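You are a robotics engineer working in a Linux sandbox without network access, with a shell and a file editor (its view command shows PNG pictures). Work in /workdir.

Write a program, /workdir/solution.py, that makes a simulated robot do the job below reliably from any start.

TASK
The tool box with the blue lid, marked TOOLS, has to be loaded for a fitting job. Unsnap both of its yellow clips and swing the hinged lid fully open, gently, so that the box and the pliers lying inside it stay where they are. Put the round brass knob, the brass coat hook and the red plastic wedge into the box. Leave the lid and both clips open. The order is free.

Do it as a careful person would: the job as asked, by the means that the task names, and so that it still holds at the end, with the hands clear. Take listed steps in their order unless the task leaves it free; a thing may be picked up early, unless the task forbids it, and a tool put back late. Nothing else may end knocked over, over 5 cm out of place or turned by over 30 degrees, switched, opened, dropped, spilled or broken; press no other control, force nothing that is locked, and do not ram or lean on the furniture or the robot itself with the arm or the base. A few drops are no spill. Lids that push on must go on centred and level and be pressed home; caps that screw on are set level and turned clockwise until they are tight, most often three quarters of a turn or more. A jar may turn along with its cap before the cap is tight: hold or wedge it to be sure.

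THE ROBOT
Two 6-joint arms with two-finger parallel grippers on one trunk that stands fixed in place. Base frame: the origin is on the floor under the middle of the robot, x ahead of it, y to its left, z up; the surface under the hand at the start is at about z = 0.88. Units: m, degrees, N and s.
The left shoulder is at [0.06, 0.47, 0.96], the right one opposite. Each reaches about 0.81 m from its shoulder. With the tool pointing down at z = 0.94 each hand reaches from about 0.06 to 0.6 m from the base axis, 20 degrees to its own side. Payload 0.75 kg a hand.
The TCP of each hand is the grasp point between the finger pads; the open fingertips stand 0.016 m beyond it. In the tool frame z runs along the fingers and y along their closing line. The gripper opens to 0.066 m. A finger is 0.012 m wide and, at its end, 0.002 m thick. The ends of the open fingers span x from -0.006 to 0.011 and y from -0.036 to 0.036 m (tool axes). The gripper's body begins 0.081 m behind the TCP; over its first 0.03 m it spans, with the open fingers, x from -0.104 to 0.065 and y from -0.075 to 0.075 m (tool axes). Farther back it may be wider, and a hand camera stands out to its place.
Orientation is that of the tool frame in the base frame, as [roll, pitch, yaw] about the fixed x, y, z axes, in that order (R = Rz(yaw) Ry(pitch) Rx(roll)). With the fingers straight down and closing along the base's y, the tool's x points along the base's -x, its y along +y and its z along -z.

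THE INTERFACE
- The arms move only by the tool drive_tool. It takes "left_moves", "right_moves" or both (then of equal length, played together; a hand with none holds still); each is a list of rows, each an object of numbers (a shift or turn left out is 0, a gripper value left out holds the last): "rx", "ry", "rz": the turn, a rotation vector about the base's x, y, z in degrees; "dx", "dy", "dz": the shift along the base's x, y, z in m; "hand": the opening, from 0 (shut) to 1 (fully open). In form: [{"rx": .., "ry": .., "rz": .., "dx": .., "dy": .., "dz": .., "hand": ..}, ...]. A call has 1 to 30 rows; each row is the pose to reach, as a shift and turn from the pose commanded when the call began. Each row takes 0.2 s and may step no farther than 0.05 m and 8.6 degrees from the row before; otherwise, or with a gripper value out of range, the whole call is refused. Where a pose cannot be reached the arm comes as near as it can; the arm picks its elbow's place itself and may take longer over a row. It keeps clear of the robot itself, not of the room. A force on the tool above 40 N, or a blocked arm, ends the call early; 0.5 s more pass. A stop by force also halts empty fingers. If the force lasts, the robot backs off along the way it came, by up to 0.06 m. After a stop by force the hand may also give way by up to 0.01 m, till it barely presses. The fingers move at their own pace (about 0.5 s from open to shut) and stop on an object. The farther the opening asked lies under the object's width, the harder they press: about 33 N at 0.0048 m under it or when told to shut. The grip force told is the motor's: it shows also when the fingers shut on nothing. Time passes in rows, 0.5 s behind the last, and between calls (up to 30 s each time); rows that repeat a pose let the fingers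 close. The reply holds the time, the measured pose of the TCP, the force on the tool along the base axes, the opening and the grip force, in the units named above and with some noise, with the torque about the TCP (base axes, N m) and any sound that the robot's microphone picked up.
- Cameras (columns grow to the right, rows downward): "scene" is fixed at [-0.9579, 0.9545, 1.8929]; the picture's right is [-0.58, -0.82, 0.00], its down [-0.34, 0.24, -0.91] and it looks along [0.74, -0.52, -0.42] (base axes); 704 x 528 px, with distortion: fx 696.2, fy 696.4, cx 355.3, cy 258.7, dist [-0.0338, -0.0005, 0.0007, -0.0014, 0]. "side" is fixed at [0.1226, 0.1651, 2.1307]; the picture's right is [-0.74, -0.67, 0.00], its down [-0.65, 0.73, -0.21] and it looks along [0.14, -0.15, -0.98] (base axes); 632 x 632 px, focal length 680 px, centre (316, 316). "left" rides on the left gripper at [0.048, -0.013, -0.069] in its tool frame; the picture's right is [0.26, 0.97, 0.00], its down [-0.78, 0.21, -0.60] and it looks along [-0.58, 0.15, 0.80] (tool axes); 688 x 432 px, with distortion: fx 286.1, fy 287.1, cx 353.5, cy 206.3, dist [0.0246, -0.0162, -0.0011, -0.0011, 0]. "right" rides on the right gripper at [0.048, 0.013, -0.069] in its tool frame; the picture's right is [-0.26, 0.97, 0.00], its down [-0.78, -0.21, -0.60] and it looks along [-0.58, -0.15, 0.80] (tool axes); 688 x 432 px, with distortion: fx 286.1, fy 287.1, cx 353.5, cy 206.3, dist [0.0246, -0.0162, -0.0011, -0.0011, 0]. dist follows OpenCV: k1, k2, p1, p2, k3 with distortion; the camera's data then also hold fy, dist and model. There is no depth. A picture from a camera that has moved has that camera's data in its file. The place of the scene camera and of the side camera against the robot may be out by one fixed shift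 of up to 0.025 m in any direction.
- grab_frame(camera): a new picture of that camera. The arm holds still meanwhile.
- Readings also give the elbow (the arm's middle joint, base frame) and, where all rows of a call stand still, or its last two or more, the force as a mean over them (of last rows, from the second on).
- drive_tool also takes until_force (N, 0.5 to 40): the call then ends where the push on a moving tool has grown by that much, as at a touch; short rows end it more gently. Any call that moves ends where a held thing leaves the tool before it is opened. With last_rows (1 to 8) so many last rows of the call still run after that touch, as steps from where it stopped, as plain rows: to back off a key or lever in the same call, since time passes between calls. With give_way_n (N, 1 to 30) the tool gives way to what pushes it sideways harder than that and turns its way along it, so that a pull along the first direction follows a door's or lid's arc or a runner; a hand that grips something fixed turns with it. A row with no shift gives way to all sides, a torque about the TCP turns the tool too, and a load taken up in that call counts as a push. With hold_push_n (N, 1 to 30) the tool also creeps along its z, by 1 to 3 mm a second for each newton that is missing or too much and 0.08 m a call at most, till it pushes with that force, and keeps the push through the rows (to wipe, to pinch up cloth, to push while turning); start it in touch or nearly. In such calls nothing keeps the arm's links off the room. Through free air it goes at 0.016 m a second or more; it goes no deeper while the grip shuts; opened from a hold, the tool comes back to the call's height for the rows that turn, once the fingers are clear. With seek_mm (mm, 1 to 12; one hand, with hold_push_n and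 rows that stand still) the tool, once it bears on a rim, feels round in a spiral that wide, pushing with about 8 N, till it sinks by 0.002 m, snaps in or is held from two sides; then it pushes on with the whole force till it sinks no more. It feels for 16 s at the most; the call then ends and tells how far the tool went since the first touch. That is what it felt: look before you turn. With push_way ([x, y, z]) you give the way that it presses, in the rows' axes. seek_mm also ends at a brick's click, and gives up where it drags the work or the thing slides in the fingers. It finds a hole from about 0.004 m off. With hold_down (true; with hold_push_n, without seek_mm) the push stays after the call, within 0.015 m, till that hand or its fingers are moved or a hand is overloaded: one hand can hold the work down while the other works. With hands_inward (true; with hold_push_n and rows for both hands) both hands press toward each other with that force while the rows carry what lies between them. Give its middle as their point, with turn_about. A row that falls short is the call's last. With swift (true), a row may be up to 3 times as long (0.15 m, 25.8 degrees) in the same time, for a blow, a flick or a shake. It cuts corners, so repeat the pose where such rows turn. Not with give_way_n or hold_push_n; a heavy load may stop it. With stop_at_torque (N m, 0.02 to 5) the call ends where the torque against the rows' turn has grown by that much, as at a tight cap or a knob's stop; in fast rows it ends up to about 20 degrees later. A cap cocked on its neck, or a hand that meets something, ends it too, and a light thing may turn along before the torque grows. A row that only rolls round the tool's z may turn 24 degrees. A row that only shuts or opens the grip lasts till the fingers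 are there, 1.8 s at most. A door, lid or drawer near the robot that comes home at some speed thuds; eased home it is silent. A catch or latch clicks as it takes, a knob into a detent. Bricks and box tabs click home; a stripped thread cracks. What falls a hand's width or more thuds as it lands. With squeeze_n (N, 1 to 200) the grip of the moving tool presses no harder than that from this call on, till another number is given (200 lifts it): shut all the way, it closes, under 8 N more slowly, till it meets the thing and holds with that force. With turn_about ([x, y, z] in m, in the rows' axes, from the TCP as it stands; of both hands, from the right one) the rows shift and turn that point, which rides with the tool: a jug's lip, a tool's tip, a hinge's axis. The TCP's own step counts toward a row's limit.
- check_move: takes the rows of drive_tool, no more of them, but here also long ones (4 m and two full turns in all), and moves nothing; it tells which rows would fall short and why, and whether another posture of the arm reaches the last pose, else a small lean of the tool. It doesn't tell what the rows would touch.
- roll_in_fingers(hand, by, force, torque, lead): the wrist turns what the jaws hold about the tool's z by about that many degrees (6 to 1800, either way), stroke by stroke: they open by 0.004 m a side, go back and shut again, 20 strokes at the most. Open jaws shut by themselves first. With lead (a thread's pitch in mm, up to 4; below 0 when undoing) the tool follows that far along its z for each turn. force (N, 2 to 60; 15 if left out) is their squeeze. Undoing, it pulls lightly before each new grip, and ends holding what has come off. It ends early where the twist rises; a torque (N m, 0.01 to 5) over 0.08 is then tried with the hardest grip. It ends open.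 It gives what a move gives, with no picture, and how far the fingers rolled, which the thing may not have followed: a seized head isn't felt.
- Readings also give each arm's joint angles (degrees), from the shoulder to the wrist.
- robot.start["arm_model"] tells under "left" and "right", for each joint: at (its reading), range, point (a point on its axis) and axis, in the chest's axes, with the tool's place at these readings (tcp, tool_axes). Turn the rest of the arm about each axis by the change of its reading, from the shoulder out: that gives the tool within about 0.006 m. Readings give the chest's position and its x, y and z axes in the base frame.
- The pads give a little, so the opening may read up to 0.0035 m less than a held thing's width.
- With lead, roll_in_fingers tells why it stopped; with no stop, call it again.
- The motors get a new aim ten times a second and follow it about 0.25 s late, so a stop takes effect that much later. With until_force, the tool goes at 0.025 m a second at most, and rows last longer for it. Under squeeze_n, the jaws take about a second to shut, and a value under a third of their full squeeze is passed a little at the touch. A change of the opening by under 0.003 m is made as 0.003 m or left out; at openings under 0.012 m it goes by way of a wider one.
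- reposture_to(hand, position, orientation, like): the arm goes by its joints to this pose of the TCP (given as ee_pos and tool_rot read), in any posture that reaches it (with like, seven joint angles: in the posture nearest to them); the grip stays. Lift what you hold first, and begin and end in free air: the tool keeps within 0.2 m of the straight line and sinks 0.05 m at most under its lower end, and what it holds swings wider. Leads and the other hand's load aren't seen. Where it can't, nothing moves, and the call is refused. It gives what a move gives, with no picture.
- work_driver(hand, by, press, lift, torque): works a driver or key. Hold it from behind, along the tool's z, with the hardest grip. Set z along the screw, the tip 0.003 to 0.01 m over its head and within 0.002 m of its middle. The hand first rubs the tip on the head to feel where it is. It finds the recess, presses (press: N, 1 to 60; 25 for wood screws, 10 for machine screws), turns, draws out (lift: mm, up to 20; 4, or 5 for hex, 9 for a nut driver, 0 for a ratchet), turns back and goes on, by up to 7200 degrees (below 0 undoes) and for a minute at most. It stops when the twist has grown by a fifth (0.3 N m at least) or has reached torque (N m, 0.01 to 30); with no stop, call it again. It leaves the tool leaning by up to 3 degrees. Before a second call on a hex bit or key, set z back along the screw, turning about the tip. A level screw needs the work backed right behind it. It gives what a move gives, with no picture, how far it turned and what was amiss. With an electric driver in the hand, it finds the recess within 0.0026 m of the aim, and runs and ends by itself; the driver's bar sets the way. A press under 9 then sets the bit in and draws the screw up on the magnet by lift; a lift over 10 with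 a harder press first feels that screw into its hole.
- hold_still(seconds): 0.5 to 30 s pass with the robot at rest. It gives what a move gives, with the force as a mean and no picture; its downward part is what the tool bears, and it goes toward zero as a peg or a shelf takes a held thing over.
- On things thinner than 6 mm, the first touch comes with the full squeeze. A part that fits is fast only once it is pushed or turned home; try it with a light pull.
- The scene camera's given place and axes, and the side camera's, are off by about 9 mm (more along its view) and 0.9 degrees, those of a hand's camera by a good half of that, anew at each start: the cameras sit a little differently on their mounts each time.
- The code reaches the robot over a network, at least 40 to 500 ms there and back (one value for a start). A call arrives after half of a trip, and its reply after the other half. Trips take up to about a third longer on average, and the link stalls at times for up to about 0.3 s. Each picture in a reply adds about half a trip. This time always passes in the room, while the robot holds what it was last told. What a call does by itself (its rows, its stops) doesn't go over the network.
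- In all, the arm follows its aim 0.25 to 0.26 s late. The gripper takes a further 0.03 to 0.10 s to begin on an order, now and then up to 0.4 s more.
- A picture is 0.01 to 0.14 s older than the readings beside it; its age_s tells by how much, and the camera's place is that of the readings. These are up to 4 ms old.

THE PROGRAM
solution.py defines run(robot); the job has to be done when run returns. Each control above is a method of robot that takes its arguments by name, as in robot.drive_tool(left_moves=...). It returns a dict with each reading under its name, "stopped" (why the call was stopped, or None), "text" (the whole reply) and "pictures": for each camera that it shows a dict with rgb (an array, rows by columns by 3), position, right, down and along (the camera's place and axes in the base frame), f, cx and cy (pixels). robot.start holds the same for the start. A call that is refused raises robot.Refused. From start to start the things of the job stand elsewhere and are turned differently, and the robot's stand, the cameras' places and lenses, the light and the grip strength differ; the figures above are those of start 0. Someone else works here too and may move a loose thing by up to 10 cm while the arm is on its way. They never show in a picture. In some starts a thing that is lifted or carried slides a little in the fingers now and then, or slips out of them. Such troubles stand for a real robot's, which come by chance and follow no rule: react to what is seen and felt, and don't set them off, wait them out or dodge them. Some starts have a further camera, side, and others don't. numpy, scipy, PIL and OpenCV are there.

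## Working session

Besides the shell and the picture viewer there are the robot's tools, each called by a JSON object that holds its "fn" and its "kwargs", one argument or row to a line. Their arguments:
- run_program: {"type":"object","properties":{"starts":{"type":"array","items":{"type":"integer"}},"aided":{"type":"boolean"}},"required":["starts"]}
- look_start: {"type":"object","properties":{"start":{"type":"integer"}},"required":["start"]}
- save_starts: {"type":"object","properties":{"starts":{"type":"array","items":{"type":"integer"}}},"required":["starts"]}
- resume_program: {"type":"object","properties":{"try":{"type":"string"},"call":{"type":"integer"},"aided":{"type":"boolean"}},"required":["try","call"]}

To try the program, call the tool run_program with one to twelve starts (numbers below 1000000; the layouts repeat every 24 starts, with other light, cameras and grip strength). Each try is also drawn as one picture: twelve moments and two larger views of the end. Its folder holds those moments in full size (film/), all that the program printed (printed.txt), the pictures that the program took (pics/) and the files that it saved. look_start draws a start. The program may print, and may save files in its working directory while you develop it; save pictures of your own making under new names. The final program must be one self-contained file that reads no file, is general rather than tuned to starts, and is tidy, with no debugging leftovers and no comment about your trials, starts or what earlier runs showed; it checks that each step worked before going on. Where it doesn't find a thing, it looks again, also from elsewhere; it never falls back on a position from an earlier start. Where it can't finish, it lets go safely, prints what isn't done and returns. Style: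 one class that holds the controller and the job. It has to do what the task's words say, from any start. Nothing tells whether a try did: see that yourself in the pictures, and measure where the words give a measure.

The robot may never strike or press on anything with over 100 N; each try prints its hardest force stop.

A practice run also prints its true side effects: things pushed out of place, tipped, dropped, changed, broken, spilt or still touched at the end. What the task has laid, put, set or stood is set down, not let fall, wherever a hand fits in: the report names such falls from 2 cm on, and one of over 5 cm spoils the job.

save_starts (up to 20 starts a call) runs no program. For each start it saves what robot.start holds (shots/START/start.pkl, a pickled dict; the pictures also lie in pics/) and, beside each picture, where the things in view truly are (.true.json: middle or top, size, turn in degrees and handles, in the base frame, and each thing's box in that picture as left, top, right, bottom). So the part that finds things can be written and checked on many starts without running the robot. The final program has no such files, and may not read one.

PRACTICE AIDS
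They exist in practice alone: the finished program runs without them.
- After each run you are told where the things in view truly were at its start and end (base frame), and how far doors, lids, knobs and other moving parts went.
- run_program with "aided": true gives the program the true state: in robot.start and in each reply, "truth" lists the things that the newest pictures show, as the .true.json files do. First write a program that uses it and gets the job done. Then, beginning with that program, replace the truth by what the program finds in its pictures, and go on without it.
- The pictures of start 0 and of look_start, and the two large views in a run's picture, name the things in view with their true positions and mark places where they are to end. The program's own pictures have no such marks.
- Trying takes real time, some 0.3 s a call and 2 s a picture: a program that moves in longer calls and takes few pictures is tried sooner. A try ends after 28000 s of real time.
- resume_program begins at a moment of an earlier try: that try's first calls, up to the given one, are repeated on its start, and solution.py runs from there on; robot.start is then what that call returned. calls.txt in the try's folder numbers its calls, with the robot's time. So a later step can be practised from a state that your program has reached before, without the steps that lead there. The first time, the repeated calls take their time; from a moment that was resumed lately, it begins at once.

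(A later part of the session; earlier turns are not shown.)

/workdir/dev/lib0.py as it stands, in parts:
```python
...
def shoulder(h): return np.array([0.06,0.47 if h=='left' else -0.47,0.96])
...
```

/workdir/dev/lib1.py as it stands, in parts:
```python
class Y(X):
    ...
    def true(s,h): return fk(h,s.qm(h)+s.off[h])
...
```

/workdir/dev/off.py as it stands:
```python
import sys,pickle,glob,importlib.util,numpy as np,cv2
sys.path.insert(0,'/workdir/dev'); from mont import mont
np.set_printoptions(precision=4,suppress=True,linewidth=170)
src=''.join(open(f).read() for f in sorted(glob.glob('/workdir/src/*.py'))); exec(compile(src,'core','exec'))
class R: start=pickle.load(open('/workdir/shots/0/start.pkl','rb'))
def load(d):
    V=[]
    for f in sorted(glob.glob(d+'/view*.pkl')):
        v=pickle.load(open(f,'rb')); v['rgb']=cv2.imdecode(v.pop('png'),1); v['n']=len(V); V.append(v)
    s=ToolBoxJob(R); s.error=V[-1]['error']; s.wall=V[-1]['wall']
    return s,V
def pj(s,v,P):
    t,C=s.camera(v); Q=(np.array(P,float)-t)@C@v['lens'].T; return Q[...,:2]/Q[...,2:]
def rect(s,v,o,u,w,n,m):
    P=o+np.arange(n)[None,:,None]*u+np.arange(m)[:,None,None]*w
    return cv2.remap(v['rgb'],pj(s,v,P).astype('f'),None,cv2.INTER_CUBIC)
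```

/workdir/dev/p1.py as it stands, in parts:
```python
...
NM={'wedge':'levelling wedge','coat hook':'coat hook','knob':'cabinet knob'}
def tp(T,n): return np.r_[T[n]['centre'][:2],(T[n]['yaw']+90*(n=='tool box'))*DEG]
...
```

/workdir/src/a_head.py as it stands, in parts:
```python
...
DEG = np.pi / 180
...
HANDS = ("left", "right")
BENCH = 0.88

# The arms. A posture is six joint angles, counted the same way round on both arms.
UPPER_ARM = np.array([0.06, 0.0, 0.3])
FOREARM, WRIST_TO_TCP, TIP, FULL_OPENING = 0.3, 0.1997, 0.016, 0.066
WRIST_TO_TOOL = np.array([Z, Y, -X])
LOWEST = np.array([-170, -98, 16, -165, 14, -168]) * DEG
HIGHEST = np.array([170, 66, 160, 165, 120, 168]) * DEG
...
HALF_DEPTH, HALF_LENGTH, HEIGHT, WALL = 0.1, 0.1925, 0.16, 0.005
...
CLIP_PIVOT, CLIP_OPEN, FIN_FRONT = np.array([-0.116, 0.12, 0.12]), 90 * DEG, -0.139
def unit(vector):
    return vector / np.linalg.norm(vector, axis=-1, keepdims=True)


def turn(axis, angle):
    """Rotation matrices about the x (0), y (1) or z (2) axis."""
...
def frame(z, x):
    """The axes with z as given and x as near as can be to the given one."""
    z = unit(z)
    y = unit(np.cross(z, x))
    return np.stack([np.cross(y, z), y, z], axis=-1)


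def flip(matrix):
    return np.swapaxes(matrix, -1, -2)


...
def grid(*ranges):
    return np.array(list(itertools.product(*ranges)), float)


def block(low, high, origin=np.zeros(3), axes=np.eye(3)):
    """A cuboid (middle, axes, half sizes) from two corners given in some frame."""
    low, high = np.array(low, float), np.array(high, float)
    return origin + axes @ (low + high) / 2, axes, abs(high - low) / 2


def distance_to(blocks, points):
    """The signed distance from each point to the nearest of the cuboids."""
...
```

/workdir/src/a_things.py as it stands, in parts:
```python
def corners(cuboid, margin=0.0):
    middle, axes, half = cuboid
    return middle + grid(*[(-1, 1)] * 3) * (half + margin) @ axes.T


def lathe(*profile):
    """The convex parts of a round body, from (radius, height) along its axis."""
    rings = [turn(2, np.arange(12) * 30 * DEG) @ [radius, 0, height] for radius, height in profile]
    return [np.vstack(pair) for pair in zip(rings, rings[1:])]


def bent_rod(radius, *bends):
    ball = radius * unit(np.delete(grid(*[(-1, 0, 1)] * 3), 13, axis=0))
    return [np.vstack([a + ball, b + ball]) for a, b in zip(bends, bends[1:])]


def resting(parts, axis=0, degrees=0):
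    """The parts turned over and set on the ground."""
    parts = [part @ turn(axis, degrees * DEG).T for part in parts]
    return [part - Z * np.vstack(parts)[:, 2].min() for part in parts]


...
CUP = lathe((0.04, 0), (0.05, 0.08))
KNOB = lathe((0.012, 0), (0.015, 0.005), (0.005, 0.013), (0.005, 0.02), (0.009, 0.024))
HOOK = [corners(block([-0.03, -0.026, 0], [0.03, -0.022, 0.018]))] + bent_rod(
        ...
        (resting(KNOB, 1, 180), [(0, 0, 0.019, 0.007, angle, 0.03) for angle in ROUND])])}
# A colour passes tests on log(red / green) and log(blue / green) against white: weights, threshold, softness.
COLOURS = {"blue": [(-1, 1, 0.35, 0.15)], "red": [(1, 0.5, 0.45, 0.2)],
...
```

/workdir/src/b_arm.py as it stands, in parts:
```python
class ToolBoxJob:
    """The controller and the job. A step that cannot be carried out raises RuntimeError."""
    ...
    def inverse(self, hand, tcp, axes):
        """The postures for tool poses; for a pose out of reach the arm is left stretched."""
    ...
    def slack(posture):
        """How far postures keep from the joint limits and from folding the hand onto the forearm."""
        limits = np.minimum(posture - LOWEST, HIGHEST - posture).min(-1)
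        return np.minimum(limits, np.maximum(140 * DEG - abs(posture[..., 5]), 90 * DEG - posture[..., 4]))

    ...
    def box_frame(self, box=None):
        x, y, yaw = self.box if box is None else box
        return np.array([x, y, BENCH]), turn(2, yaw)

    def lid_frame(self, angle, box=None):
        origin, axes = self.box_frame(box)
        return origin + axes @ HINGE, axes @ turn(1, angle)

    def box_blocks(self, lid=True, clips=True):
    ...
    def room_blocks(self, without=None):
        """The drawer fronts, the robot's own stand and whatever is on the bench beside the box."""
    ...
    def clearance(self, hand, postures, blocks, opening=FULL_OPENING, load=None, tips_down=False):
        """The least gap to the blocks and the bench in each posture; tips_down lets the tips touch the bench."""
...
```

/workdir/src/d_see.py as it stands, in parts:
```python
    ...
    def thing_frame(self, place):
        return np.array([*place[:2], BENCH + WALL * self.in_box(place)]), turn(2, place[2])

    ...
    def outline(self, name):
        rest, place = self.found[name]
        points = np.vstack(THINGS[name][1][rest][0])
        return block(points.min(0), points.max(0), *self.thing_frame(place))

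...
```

View /workdir/dev/m1.png

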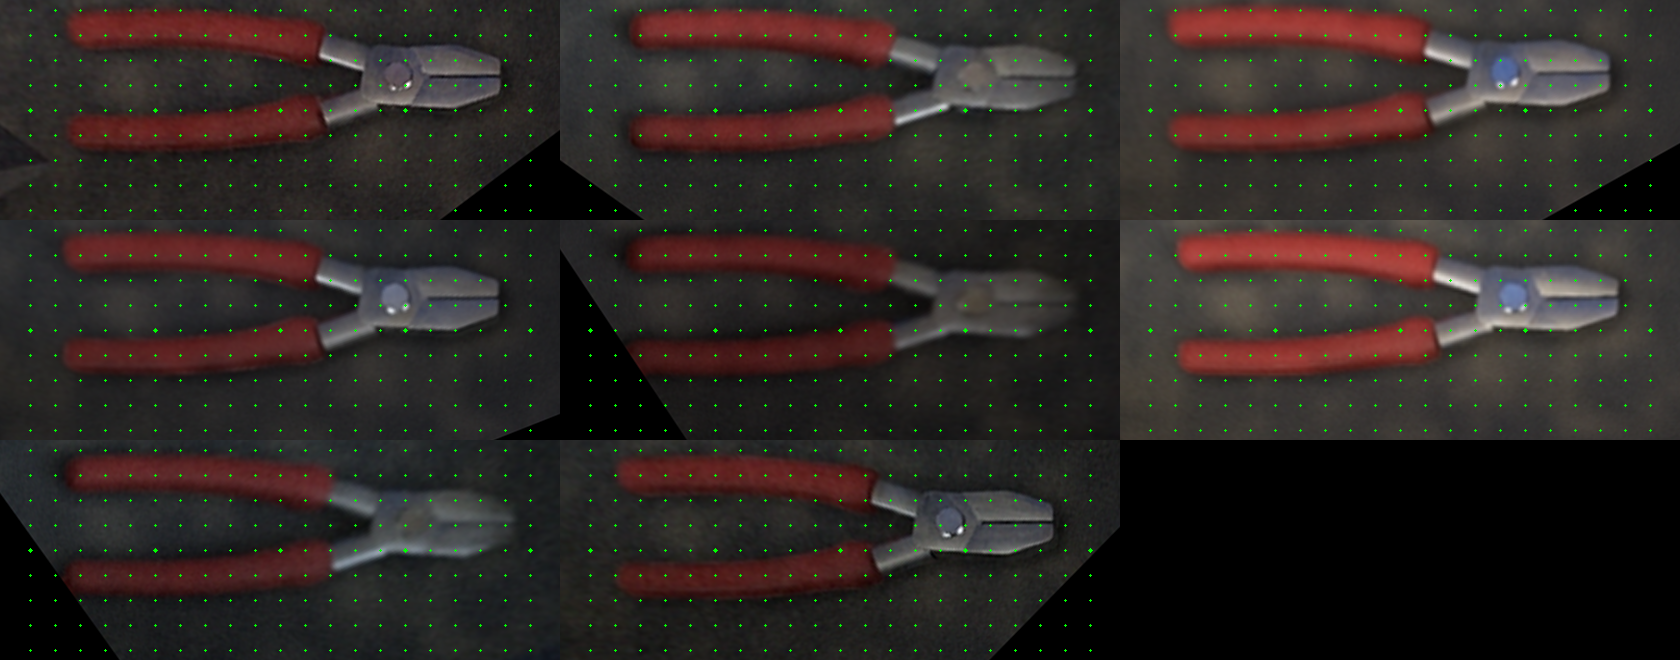

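```bash
cd /workdir && python3 - <<'E'
p='/workdir/src/a_things.py'; t=open(p).read()
a=t.index('KNOB = lathe'); b=t.index('# A colour passes')
t=t[:a]+'''KNOB = lathe((0.0125, 0), (0.0145, 0.004), (0.005, 0.0135), (0.0045, 0.022), (0.0085, 0.025))
HOOK = [corners(block([-0.0265, -0.0255, 0], [0.0315, -0.0225, 0.016]))] + bent_rod(
    0.0045, (0.0075, -0.022, 0.007), (-0.018, -0.003, 0.005), (-0.023, 0.0085, 0.005),
    (-0.018, 0.0145, 0.0045), (0, 0.0155, 0.0045))
WEDGE = [np.array([[x, y, z] for y in (-0.021, 0.021)
                   for x, z in ((-0.045, 0), (-0.045, 0.015), (0.045, 0.002), (0.045, 0))])]
PLIERS = [np.array([[0.08, 0, 0.016], [0.087, 0, 0]])] + [part for side in (1, -1) for part in bent_rod(
    0.0065, (-0.08, side * 0.021, 0.0065), (-0.03, side * 0.0205, 0.0065), (0.012, side * 0.014, 0.0065))]
# Each thing's colour, and the ways it can lie, each with its grasp: x, y and height of the contact,
# height of the fingertips, width, and whether the thing is round seen from above. Fingers close along y.
THINGS = {
    "wedge": ("red", [(WEDGE, (-0.02, 0, 0.006, 0.0005, 0.042, False)),
                      (resting(WEDGE, 0, 90), (-0.02, -0.006, 0.03, 0.02, 0.012, False))]),
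    "coat hook": ("brass", [(HOOK, (-0.008, -0.003, 0.006, 0.0, 0.045, False)),
                            (resting(HOOK, 0, 172), (-0.008, 0.002, 0.006, 0.0, 0.045, False)),
                            (resting(HOOK, 0, 94), (-0.012, -0.006, 0.04, 0.022, 0.009, False))]),
    "knob": ("brass", [(KNOB, (0, 0, 0.024, 0.012, 0.018, True)),
                       (resting(KNOB, 1, 106), (0.004, 0, 0.014, 0.003, 0.03, False)),
                       (resting(KNOB, 1, 180), (0, 0, 0.02, 0.008, 0.03, True))]),
    "pliers": ("red", [(PLIERS, (0, 0, 0, 0, 0, False))])}
'''+t[b:]
open(p,'w').write(t)
p='/workdir/src/a_head.py'; t=open(p).read()
t=t.replace('''WRIST_TO_TOOL = np.array([Z, Y, -X])
''','''WRIST_TO_TOOL, DOWN = np.array([Z, Y, -X]), np.array([-X, Y, -Z])
''')
t+='''

def price(*concerns):
    """Concerns run from 0 (none) to 1 (the most allowed); any beyond that makes the price exceed BARRED."""
    concerns = np.maximum(np.broadcast_arrays(*concerns), 0)
    return (concerns ** 2).sum(0) + BARRED * (concerns.max(0) > 1)
'''
t=t.replace("BENCH = 0.88\n","BENCH = 0.88\nBARRED = 100.0\n")
open(p,'w').write(t)
E
cat > src/e_plan.py <<'E'

    # ---------------------------------------------------------------- planning

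    def bulk(self, name):
        """Points all over a thing's outline."""
        middle, axes, half = self.outline(name)
        return middle + grid(np.linspace(-1, 1, 5), (-1, 0, 1), (-1, 1)) * half @ axes.T

    def strain(self, hand, paths, blocks, opening):
        """The price of paths for coming near the joint limits or near the blocks."""
        cost = price((8 * DEG - self.slack(paths).min(1)) / (6.5 * DEG), abs(np.diff(paths, axis=1)).max((1, 2)))
        usable = cost < BARRED + 4
        postures = paths[usable].reshape(-1, 6)
        gap = self.clearance(hand, postures, blocks, opening, tips_down=True).reshape(-1, paths.shape[1]).min(1)
        cost[usable] += price((0.022 - gap) / 0.016)
        return cost + 3 * BARRED * ~usable

    def holds(self, hand, name):
        """The ways to take a thing: price, tilt about the closing line, and the TCP and tool axes in its frame."""
        rest, place = self.found[name]
        *contact, tips, width, is_round = THINGS[name][1][rest][1]
        tilts = np.arange(-55, 56, 5)
        spin, skew, tilt = DEG * (grid(range(0, 360, 15), (0,), tilts) if is_round else
                                  grid((0, 180), (0, -8, 8, -16, 16, -24, 24), tilts)).T
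        tools = turn(2, spin + skew) @ turn(1, tilt) @ DOWN
        depth = (contact[2] - tips - 0.006 * abs(np.sin(tilt))) / np.cos(tilt)
        tcps = contact + (depth - TIP)[:, None] * tools[..., 2]
        origin, axes = self.thing_frame(place)
        points = tcps[:, None] - tools[:, None, :, 2] * [[0], [APPROACH]]
        paths = self.inverse(hand, origin + points @ axes.T, (axes @ tools)[:, None])
        cost = self.strain(hand, paths, self.room_blocks(without=name) + self.box_blocks(), FULL_OPENING)
        cost += 0.3 * abs(tilt) + 1.5 * abs(skew) / (10 * DEG)
        bulk = (self.bulk(name) - origin) @ axes
        return [{"price": cost[i], "tilt": tilt[i], "tcp": tcps[i], "axes": tools[i], "width": width,
                 "load": (bulk - tcps[i]) @ tools[i]} for i in np.argsort(cost) if cost[i] < BARRED]

    def landing(self, hand, name, holds, low, high, axes, rise, appeal=None):
        """The best hold and the poses by which to set a thing down between two corners, and their price."""
        blocks, width = self.room_blocks(without=name) + self.box_blocks(), holds[0]["width"]
        prices, tilts, loads = (np.array([hold[key] for hold in holds]) for key in ("price", "tilt", "load"))
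        lowest = np.array([*low[:2], -np.pi, -25 * DEG, -20 * DEG, 0])
        highest = np.array([*high[:2], np.pi, 25 * DEG, 20 * DEG, 40 * DEG])

        def rate(chosen, values):
            x, y, yaw, pitch, roll, lean = values.T
            tool = turn(2, yaw) @ turn(0, roll) @ turn(1, tilts[chosen] + pitch) @ DOWN
            tips = grid((-0.006, 0.006), (-width / 2, width / 2), (TIP,))
            hang = np.minimum((loads[chosen] * tool[:, None, 2]).sum(2).min(1), (tool[:, 2] @ tips.T).min(1))
            tcp = np.c_[x, y, low[2] + 0.002 - hang]
            tcps = tcp[:, None] - (tool[..., 2] / -tool[:, 2:, 2])[:, None] * np.linspace(0, rise, 5)[:, None]
            toward = unit(np.cross(Z, self.shoulder[hand] - tcp)) * lean[:, None]
            leaning = Rotation.from_rotvec((toward[:, None] * [[0], [0], [0], [0.5], [1]]).reshape(-1, 3))
            tools = leaning.as_matrix().reshape(-1, 5, 3, 3) @ tool[:, None]
            cost = prices[chosen] + self.strain(hand, self.inverse(hand, tcps, tools), blocks, width + 2 * RELEASE)
            usable = cost < 3 * BARRED
            gap = distance_to(blocks, tcps[usable, :, None] + loads[chosen][usable, None] @ flip(tools[usable]))
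            cost[usable] += price((0.016 - gap.min((1, 2))) / 0.013)
            cost += price(abs(pitch) / (26 * DEG), abs(roll) / (21 * DEG), lean / (90 * DEG))
            return cost + (0 if appeal is None else appeal(tcp, tool)), tcps, tools

        odds = np.exp(-prices + prices.min())
        chosen = self.random.choice(len(holds), 4000, p=odds / odds.sum())
        values = self.random.uniform(lowest, highest, (4000, 6))
        for spread in (0.15, 0.1, 0.06, 0.04, 0.02, 0.01):
            best = np.argsort(rate(chosen, values)[0])[:int(300 * spread) + 4]
            copies = np.tile(best, 700 // len(best))
            noise = self.random.normal(0, spread, (len(copies), 6)) * (highest - lowest) * [1, 0.5, 0.3, 1.5, 1.5, 2]
            noise[:len(best)] = 0
            chosen, values = chosen[copies], values[copies] + noise
            values[:, [0, 1, 3, 4, 5]] = np.clip(values, lowest, highest)[:, [0, 1, 3, 4, 5]]
            alike = abs(tilts - (tilts[chosen] + self.random.normal(0, 2 * spread, len(chosen)))[:, None])
            swap = self.random.random(len(chosen)) < 0.4 * (np.arange(len(chosen)) >= len(best))
            chosen[swap] = (prices + 20 * alike[swap]).argmin(1)
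        cost, tcps, tools = rate(chosen, values)
        best = cost.argmin()
        self.report = values[best]
        return {"price": cost[best], "hand": hand, "hold": holds[chosen[best]], "tcps": tcps[best], "axes": tools[best]}
E
sed -i 's/^BARRED = 100.0$/BARRED = 100.0\nAPPROACH, RELEASE = 0.045, 0.006/' src/a_head.py
cat > dev/lay.py <<'E'
from p1 import *
import json
def layout(k):
    T={}
    for f in glob.glob(f'/workdir/shots/{k}/pics/*.true.json')+glob.glob(f'/workdir/shots/{k}/*.true.json'):
        j=json.load(open(f)); j=j if isinstance(j,list) else j.get('things',j)
        for t in j: T[t['name']]=t
    s=ToolBoxJob(R); s.box=tp(T,'tool box'); s.wall=0.625 if k%24 in(10,19) else 0.575; s.clips={1:CLIP_OPEN,-1:CLIP_OPEN}
    s.lid=min(100*DEG,90*DEG+np.arcsin(np.clip((s.wall-s.lid_frame(0)[0][0]-0.016)/0.229,-1,1)))
    s.cups=[np.array(T[n]['centre'][:2]) for n in('parts cup','screw cup') if n in T]
    s.found={n:(0,tp(T,tn)) for n,tn in NM.items() if tn in T}; s.found['pliers']=(0,s.box+[0.003,0,-90*DEG])
    return s,T
if __name__=='__main__':
  for k in map(int,sys.argv[1:]):
    s,T=layout(k); print(k,'box',s.box[:2])
    for n in('wedge','coat hook','knob'):
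        if n not in s.found: print('  missing',n); continue
        t=time.time(); o,A=s.box_frame(); P=[]
        for h in HANDS:
            H=s.holds(h,n)
            if H: P.append((s.landing(h,n,H,o+[-.06,-.16,WALL],o+[.06,.16,WALL],A,0.19),s.report,H[0]['price']))
        if not P: print('  ',n,s.found[n][1][:2],round(s.found[n][1][2]/DEG),'NO HOLD'); continue
        p,r,h0=min(P,key=lambda p:p[0]['price']); hd=p['hold']
        print('  ',n,s.found[n][1][:2],p['hand'],'price',[round(x[0]['price'],2) for x in P],'hold %.2f/%.2f tilt %d'%(hd['price'],h0,round(hd['tilt']/DEG)),((r[:2]-o[:2])*1000).round(),(r[2:]/DEG).round(),round(time.time()-t,1))
        Rr=p['axes'][0]@hd['axes'].T; c=p['tcps'][0]-Rr@hd['tcp']; s.found[n]=(0,np.r_[c[:2],np.arctan2(Rr[1,0],Rr[0,0])])
E
ls shots/0 shots/0/pics; (OMP_NUM_THREADS=1 timeout 550 python3 dev/lay.py $(seq 0 11) > dev/o1.txt 2>&1 &) ; OMP_NUM_THREADS=1 timeout 550 python3 dev/lay.py $(seq 12 23) > dev/o2.txt 2>&1; sleep 8; cat dev/o1.txt dev/o2.txt
```

```text
shots/0:
pics
start.pkl

shots/0/pics:
000_left.json
000_left.png
000_left.true.json
000_right.json
000_right.png
000_right.true.json
000_scene.json
000_scene.png
000_scene.true.json
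000_side.json
000_side.png
000_side.true.json
0 box [0.41 0.11]
   wedge [ 0.348 -0.329] right price [np.float64(1.85)] hold 0.17/0.03 tilt 25 [  23. -103.] [122. -21. -15.  20.] 1.5
   coat hook [0.38  0.414] left price [np.float64(0.3)] hold 0.13/0.13 tilt 20 [ -2. 120.] [-91.  -1.  -1.  25.] 1.5
   knob [ 0.388 -0.169] right price [np.float64(0.85)] hold 0.18/0.18 tilt -30 [ 58. -37.] [50. -7. -3.  2.] 1.4
1 box [ 0.41  -0.059]
   wedge [ 0.373 -0.516] right price [np.float64(1.15)] hold 0.21/0.05 tilt 35 [   2. -117.] [ 91. -22.  -1.  11.] 1.5
   coat hook [0.308 0.238] left price [np.float64(1.51)] hold 0.16/0.15 tilt 25 [-22. 109.] [-48. -23.  -5.  26.] 1.4
   knob [ 0.382 -0.343] right price [np.float64(0.39)] hold 0.18/0.18 tilt -30 [ 38. 122.] [54. -2.  0. 17.] 1.4
2 box [ 0.41  -0.123]
   wedge [ 0.514 -0.553] right price [np.float64(1.37)] hold 0.53/0.53 tilt -20 [-26. 110.] [122.  -9.  -4.   2.] 1.7
   coat hook [0.4   0.314] left price [np.float64(2.52)] hold 0.05/0.05 tilt 5 [ 43. 116.] [-55. -18.  20.  13.] 1.6
   knob [ 0.431 -0.408] right price [np.float64(0.38)] hold 0.18/0.18 tilt -30 [  16. -122.] [-64.   3.  -5.  18.] 1.4
3 box [0.371 0.05 ]
   wedge [ 0.536 -0.366] right price [np.float64(3.8)] hold 2.44/2.44 tilt -50 [  44. -112.] [-52.  23.   7.  36.] 1.3
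   coat hook [0.444 0.376] left price [np.float64(0.21)] hold 0.10/0.02 tilt 15 [  1. 120.] [-87.   1.   1.  11.] 1.7
   knob [ 0.278 -0.258] right price [np.float64(0.64)] hold 0.03/0.03 tilt 0 [  -7. -126.] [ 47.   7. -10.  23.] 1.5
4 box [0.41  0.073]
   wedge [ 0.443 -0.337] right price [np.float64(1.57)] hold 0.18/0.03 tilt 30 [  31. -112.] [130. -21.  -7.  19.] 1.5
   coat hook [0.331 0.36 ] left price [np.float64(0.45)] hold 0.27/0.16 tilt 30 [  0. 142.] [-91.  -4.  -0.  21.] 1.6
   knob [ 0.358 -0.26 ] right price [np.float64(0.89)] hold 0.23/0.02 tilt -40 [ 60. -16.] [50.  5. -7.  2.] 1.6
5 box [ 0.41  -0.127]
   wedge [ 0.547 -0.481] -84 NO HOLD
   coat hook [0.275 0.213] right price [np.float64(2.83), np.float64(0.61)] hold 0.51/0.51 tilt -35 [  3. 125.] [89. -2. -1.  2.] 3.0
   knob [ 0.287 -0.415] right price [np.float64(0.22)] hold 0.08/0.03 tilt 10 [   0. -119.] [118.   1.   4.  15.] 1.6
6 box [ 0.41  -0.057]
   wedge [ 0.45  -0.431] right price [np.float64(1.08)] hold 0.21/0.02 tilt 15 [  -6. -104.] [ 84. -17.   2.  14.] 1.7
   coat hook [0.327 0.283] left price [np.float64(0.94)] hold 0.16/0.02 tilt 25 [ 43. 132.] [-122.   -3.    8.   25.] 1.4
   knob [ 0.35  -0.367] right price [np.float64(0.5)] hold 0.15/0.11 tilt -25 [-20. 132.] [104.  -8.   2.   7.] 1.6
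7 box [0.41  0.094]
   wedge [ 0.371 -0.304] right price [np.float64(2.15)] hold 0.08/0.02 tilt -10 [  41. -114.] [ 74.   8. -19.  12.] 1.4
   coat hook [0.303 0.406] left price [np.float64(0.45)] hold 0.03/0.03 tilt 0 [  3. 122.] [-86.  13.   3.  19.] 1.6
   knob [ 0.44  -0.215] right price [np.float64(0.97)] hold 0.14/0.11 tilt -25 [ 56. -21.] [ 46. -12.  -1.  15.] 1.4
8 box [ 0.351 -0.05 ]
   wedge [ 0.46 -0.4 ] right price [np.float64(1.01)] hold 0.20/0.02 tilt -35 [27. 98.] [57. 16. -3. 31.] 1.6
   coat hook [0.327 0.326] left price [np.float64(1.13)] hold 0.05/0.03 tilt -5 [-31. 116.] [-54.  15.  -7.  33.] 1.5
   knob [ 0.282 -0.353] right price [np.float64(0.25)] hold 0.14/0.13 tilt 20 [   0. -125.] [89. -3. -0. 12.] 1.6
9 box [0.372 0.05 ]
   wedge [ 0.451 -0.27 ] right price [np.float64(1.65)] hold 0.33/0.12 tilt 25 [  14. -113.] [ 97. -19.  -6.  20.] 1.4
   coat hook [0.405 0.409] left price [np.float64(0.24)] hold 0.08/0.02 tilt 10 [  2. 122.] [-90.   3.   1.  23.] 1.7
   knob [ 0.335 -0.294] right price [np.float64(0.76)] hold 0.20/0.02 tilt -35 [ 60. -24.] [47. -2. -5.  0.] 1.7
10 box [ 0.505 -0.2  ]
   wedge [ 0.592 -0.609] right price [np.float64(5.41)] hold 4.85/4.85 tilt -50 [41. 98.] [52. 16.  1.  9.] 1.4
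   coat hook [0.351 0.111] right price [np.float64(106.27), np.float64(0.29)] hold 0.14/0.12 tilt 25 [  -0. -126.] [88. -5. -1. 17.] 3.1
   knob [ 0.441 -0.534] right price [np.float64(0.27)] hold 0.15/0.02 tilt 25 [ -7. 141.] [-84.   0.  -1.   6.] 1.6
11 box [ 0.41  -0.099]
   wedge [ 0.338 -0.505] right price [np.float64(1.33)] hold 0.71/0.43 tilt 25 [   5. -108.] [ 91. -17.  -3.  14.] 1.6
   coat hook [0.323 0.25 ] left price [np.float64(1.82)] hold 0.22/0.05 tilt 0 [ 40. 112.] [-113.    9.   16.   29.] 1.5
   knob [ 0.281 -0.378] right price [np.float64(0.29)] hold 0.16/0.03 tilt 25 [-10. 138.] [-64.  -1.   6.  10.] 1.6
12 box [ 0.41  -0.124]
   wedge [ 0.396 -0.486] right price [np.float64(1.19)] hold 0.19/0.13 tilt 30 [   4. -116.] [ 91. -21.  -3.  23.] 1.8
   coat hook [0.422 0.301] left price [np.float64(2.48)] hold 0.10/0.02 tilt 15 [-13.  99.] [-45. -25.  -3.  23.] 1.5
   knob [ 0.31  -0.404] right price [np.float64(0.3)] hold 0.16/0.14 tilt -25 [ 29. 126.] [56. -4.  2.  7.] 1.6
13 box [0.41  0.087]
   wedge [ 0.484 -0.212] right price [np.float64(5.52)] hold 3.63/3.63 tilt -15 [  37. -123.] [-27. -11.   2.  20.] 1.6
   coat hook [0.291 0.394] left price [np.float64(0.22)] hold 0.05/0.03 tilt 5 [ -1. 120.] [-89.   6.  -0.   7.] 1.7
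   knob [ 0.397 -0.214] right price [np.float64(0.87)] hold 0.20/0.14 tilt -35 [ 59. -21.] [47.  0. -6.  9.] 1.5
14 box [ 0.41  -0.061]
   wedge [ 0.426 -0.391] right price [np.float64(1.13)] hold 0.29/0.02 tilt 15 [  11. -103.] [ 97. -16.  -4.  12.] 1.7
   coat hook [0.416 0.363] left price [np.float64(0.9)] hold 0.10/0.02 tilt 15 [ 14. 118.] [-91.  -8.   8.  26.] 1.5
   knob [ 0.327 -0.348] right price [np.float64(0.87)] hold 0.21/0.13 tilt -35 [59. -7.] [48. -4. -2.  8.] 1.5
15 box [0.41  0.089]
   wedge [ 0.392 -0.322] right price [np.float64(1.63)] hold 0.15/0.02 tilt 25 [  38. -111.] [130. -16. -11.  12.] 1.6
   coat hook [0.304 0.416] left price [np.float64(0.23)] hold 0.05/0.03 tilt 5 [  3. 119.] [-90.   6.   1.  14.] 1.7
   knob [ 0.4   -0.189] right price [np.float64(0.9)] hold 0.20/0.19 tilt -35 [ 59. -42.] [46. -2. -3. 12.] 1.6
16 box [ 0.41  -0.138]
   wedge [ 0.536 -0.571] -173 NO HOLD
   coat hook [0.452 0.236] left price [np.float64(2.75)] hold 0.17/0.02 tilt -30 [23. 88.] [ 28.  15. -16.  15.] 1.8
   knob [ 0.268 -0.396] right price [np.float64(0.17)] hold 0.09/0.07 tilt 10 [   2. -122.] [90.  3. -1.  8.] 1.7
17 box [ 0.41  -0.044]
   wedge [ 0.515 -0.476] right price [np.float64(0.86)] hold 0.17/0.07 tilt 25 [   8. -106.] [ 93. -18.  -4.  21.] 1.5
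   coat hook [0.301 0.364] left price [np.float64(0.47)] hold 0.05/0.03 tilt 5 [  5. 118.] [-91.   3.   3.  17.] 1.6
   knob [ 0.266 -0.274] right price [np.float64(0.83)] hold 0.26/0.17 tilt -45 [ 60. 100.] [49.  4. -1.  4.] 1.6
18 box [ 0.41  -0.088]
   wedge [ 0.325 -0.49 ] right price [np.float64(1.17)] hold 0.19/0.06 tilt 30 [  -4. -116.] [ 91. -21.   3.  18.] 1.7
   coat hook [0.32  0.307] left price [np.float64(1.14)] hold 0.13/0.02 tilt 20 [ 37. 113.] [-126.   -9.   11.   12.] 1.7
   knob [ 0.325 -0.373] right price [np.float64(0.32)] hold 0.20/0.13 tilt 35 [ -3. 152.] [-85.  -1.   2.   4.] 1.6
19 box [ 0.46  -0.123]
   wedge [ 0.487 -0.467] right price [np.float64(1.19)] hold 0.09/0.04 tilt -15 [ -4. 136.] [46. -8. 14. 21.] 1.6
   coat hook [0.451 0.165] left price [np.float64(103.98)] hold 0.80/0.80 tilt -50 [ 45. 111.] [-38.  25.  16.   8.] 1.2
   knob [ 0.35  -0.401] right price [np.float64(0.24)] hold 0.10/0.09 tilt 10 [  -2. -120.] [84.  3. -0. 14.] 1.4
20 box [ 0.41  -0.082]
   wedge [ 0.447 -0.393] right price [np.float64(0.82)] hold 0.12/0.05 tilt 20 [  12. -105.] [ 99. -17.  -7.   4.] 1.5
   coat hook [0.396 0.209] left price [np.float64(2.12)] hold 0.31/0.31 tilt -45 [ 33. 106.] [35. 24. -8. 22.] 1.2
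   knob [ 0.348 -0.475] right price [np.float64(0.32)] hold 0.18/0.03 tilt 30 [ -3. 147.] [-81.  -1.   3.  10.] 1.6
21 box [0.41  0.097]
   wedge [ 0.549 -0.295] right price [np.float64(1.46)] hold 0.15/0.15 tilt 25 [ 23. -95.] [121. -23. -13.  12.] 1.3
   coat hook [0.363 0.393] left price [np.float64(0.47)] hold 0.31/0.31 tilt 30 [ -0. 142.] [-90.  -2.  -0.  20.] 1.5
   knob [ 0.41  -0.226] right price [np.float64(0.94)] hold 0.17/0.07 tilt -30 [ 57. -26.] [46. -7. -3.  1.] 1.4
22 box [0.41  0.072]
   wedge [ 0.53 -0.39] right price [np.float64(0.93)] hold 0.12/0.12 tilt 20 [  22. -105.] [122. -15.  -9.  14.] 1.4
   coat hook [0.371 0.404] left price [np.float64(0.26)] hold 0.05/0.02 tilt 5 [  1. 119.] [-89.   6.   0.  22.] 1.5
   knob [ 0.378 -0.292] right price [np.float64(0.8)] hold 0.20/0.02 tilt -35 [ 59. -12.] [49. -5. -1. 11.] 1.5
23 box [0.41  0.083]
   wedge [ 0.455 -0.371] right price [np.float64(1.91)] hold 0.20/0.02 tilt 35 [  45. -116.] [129. -21. -12.  33.] 1.4
   coat hook [0.313 0.414] left price [np.float64(0.51)] hold 0.18/0.03 tilt -30 [ 45. 128.] [53. -4. -2.  9.] 1.6
   knob [ 0.326 -0.223] right price [np.float64(0.78)] hold 0.20/0.07 tilt -35 [ 60. -32.] [46. -1. -6. 10.] 1.4
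```

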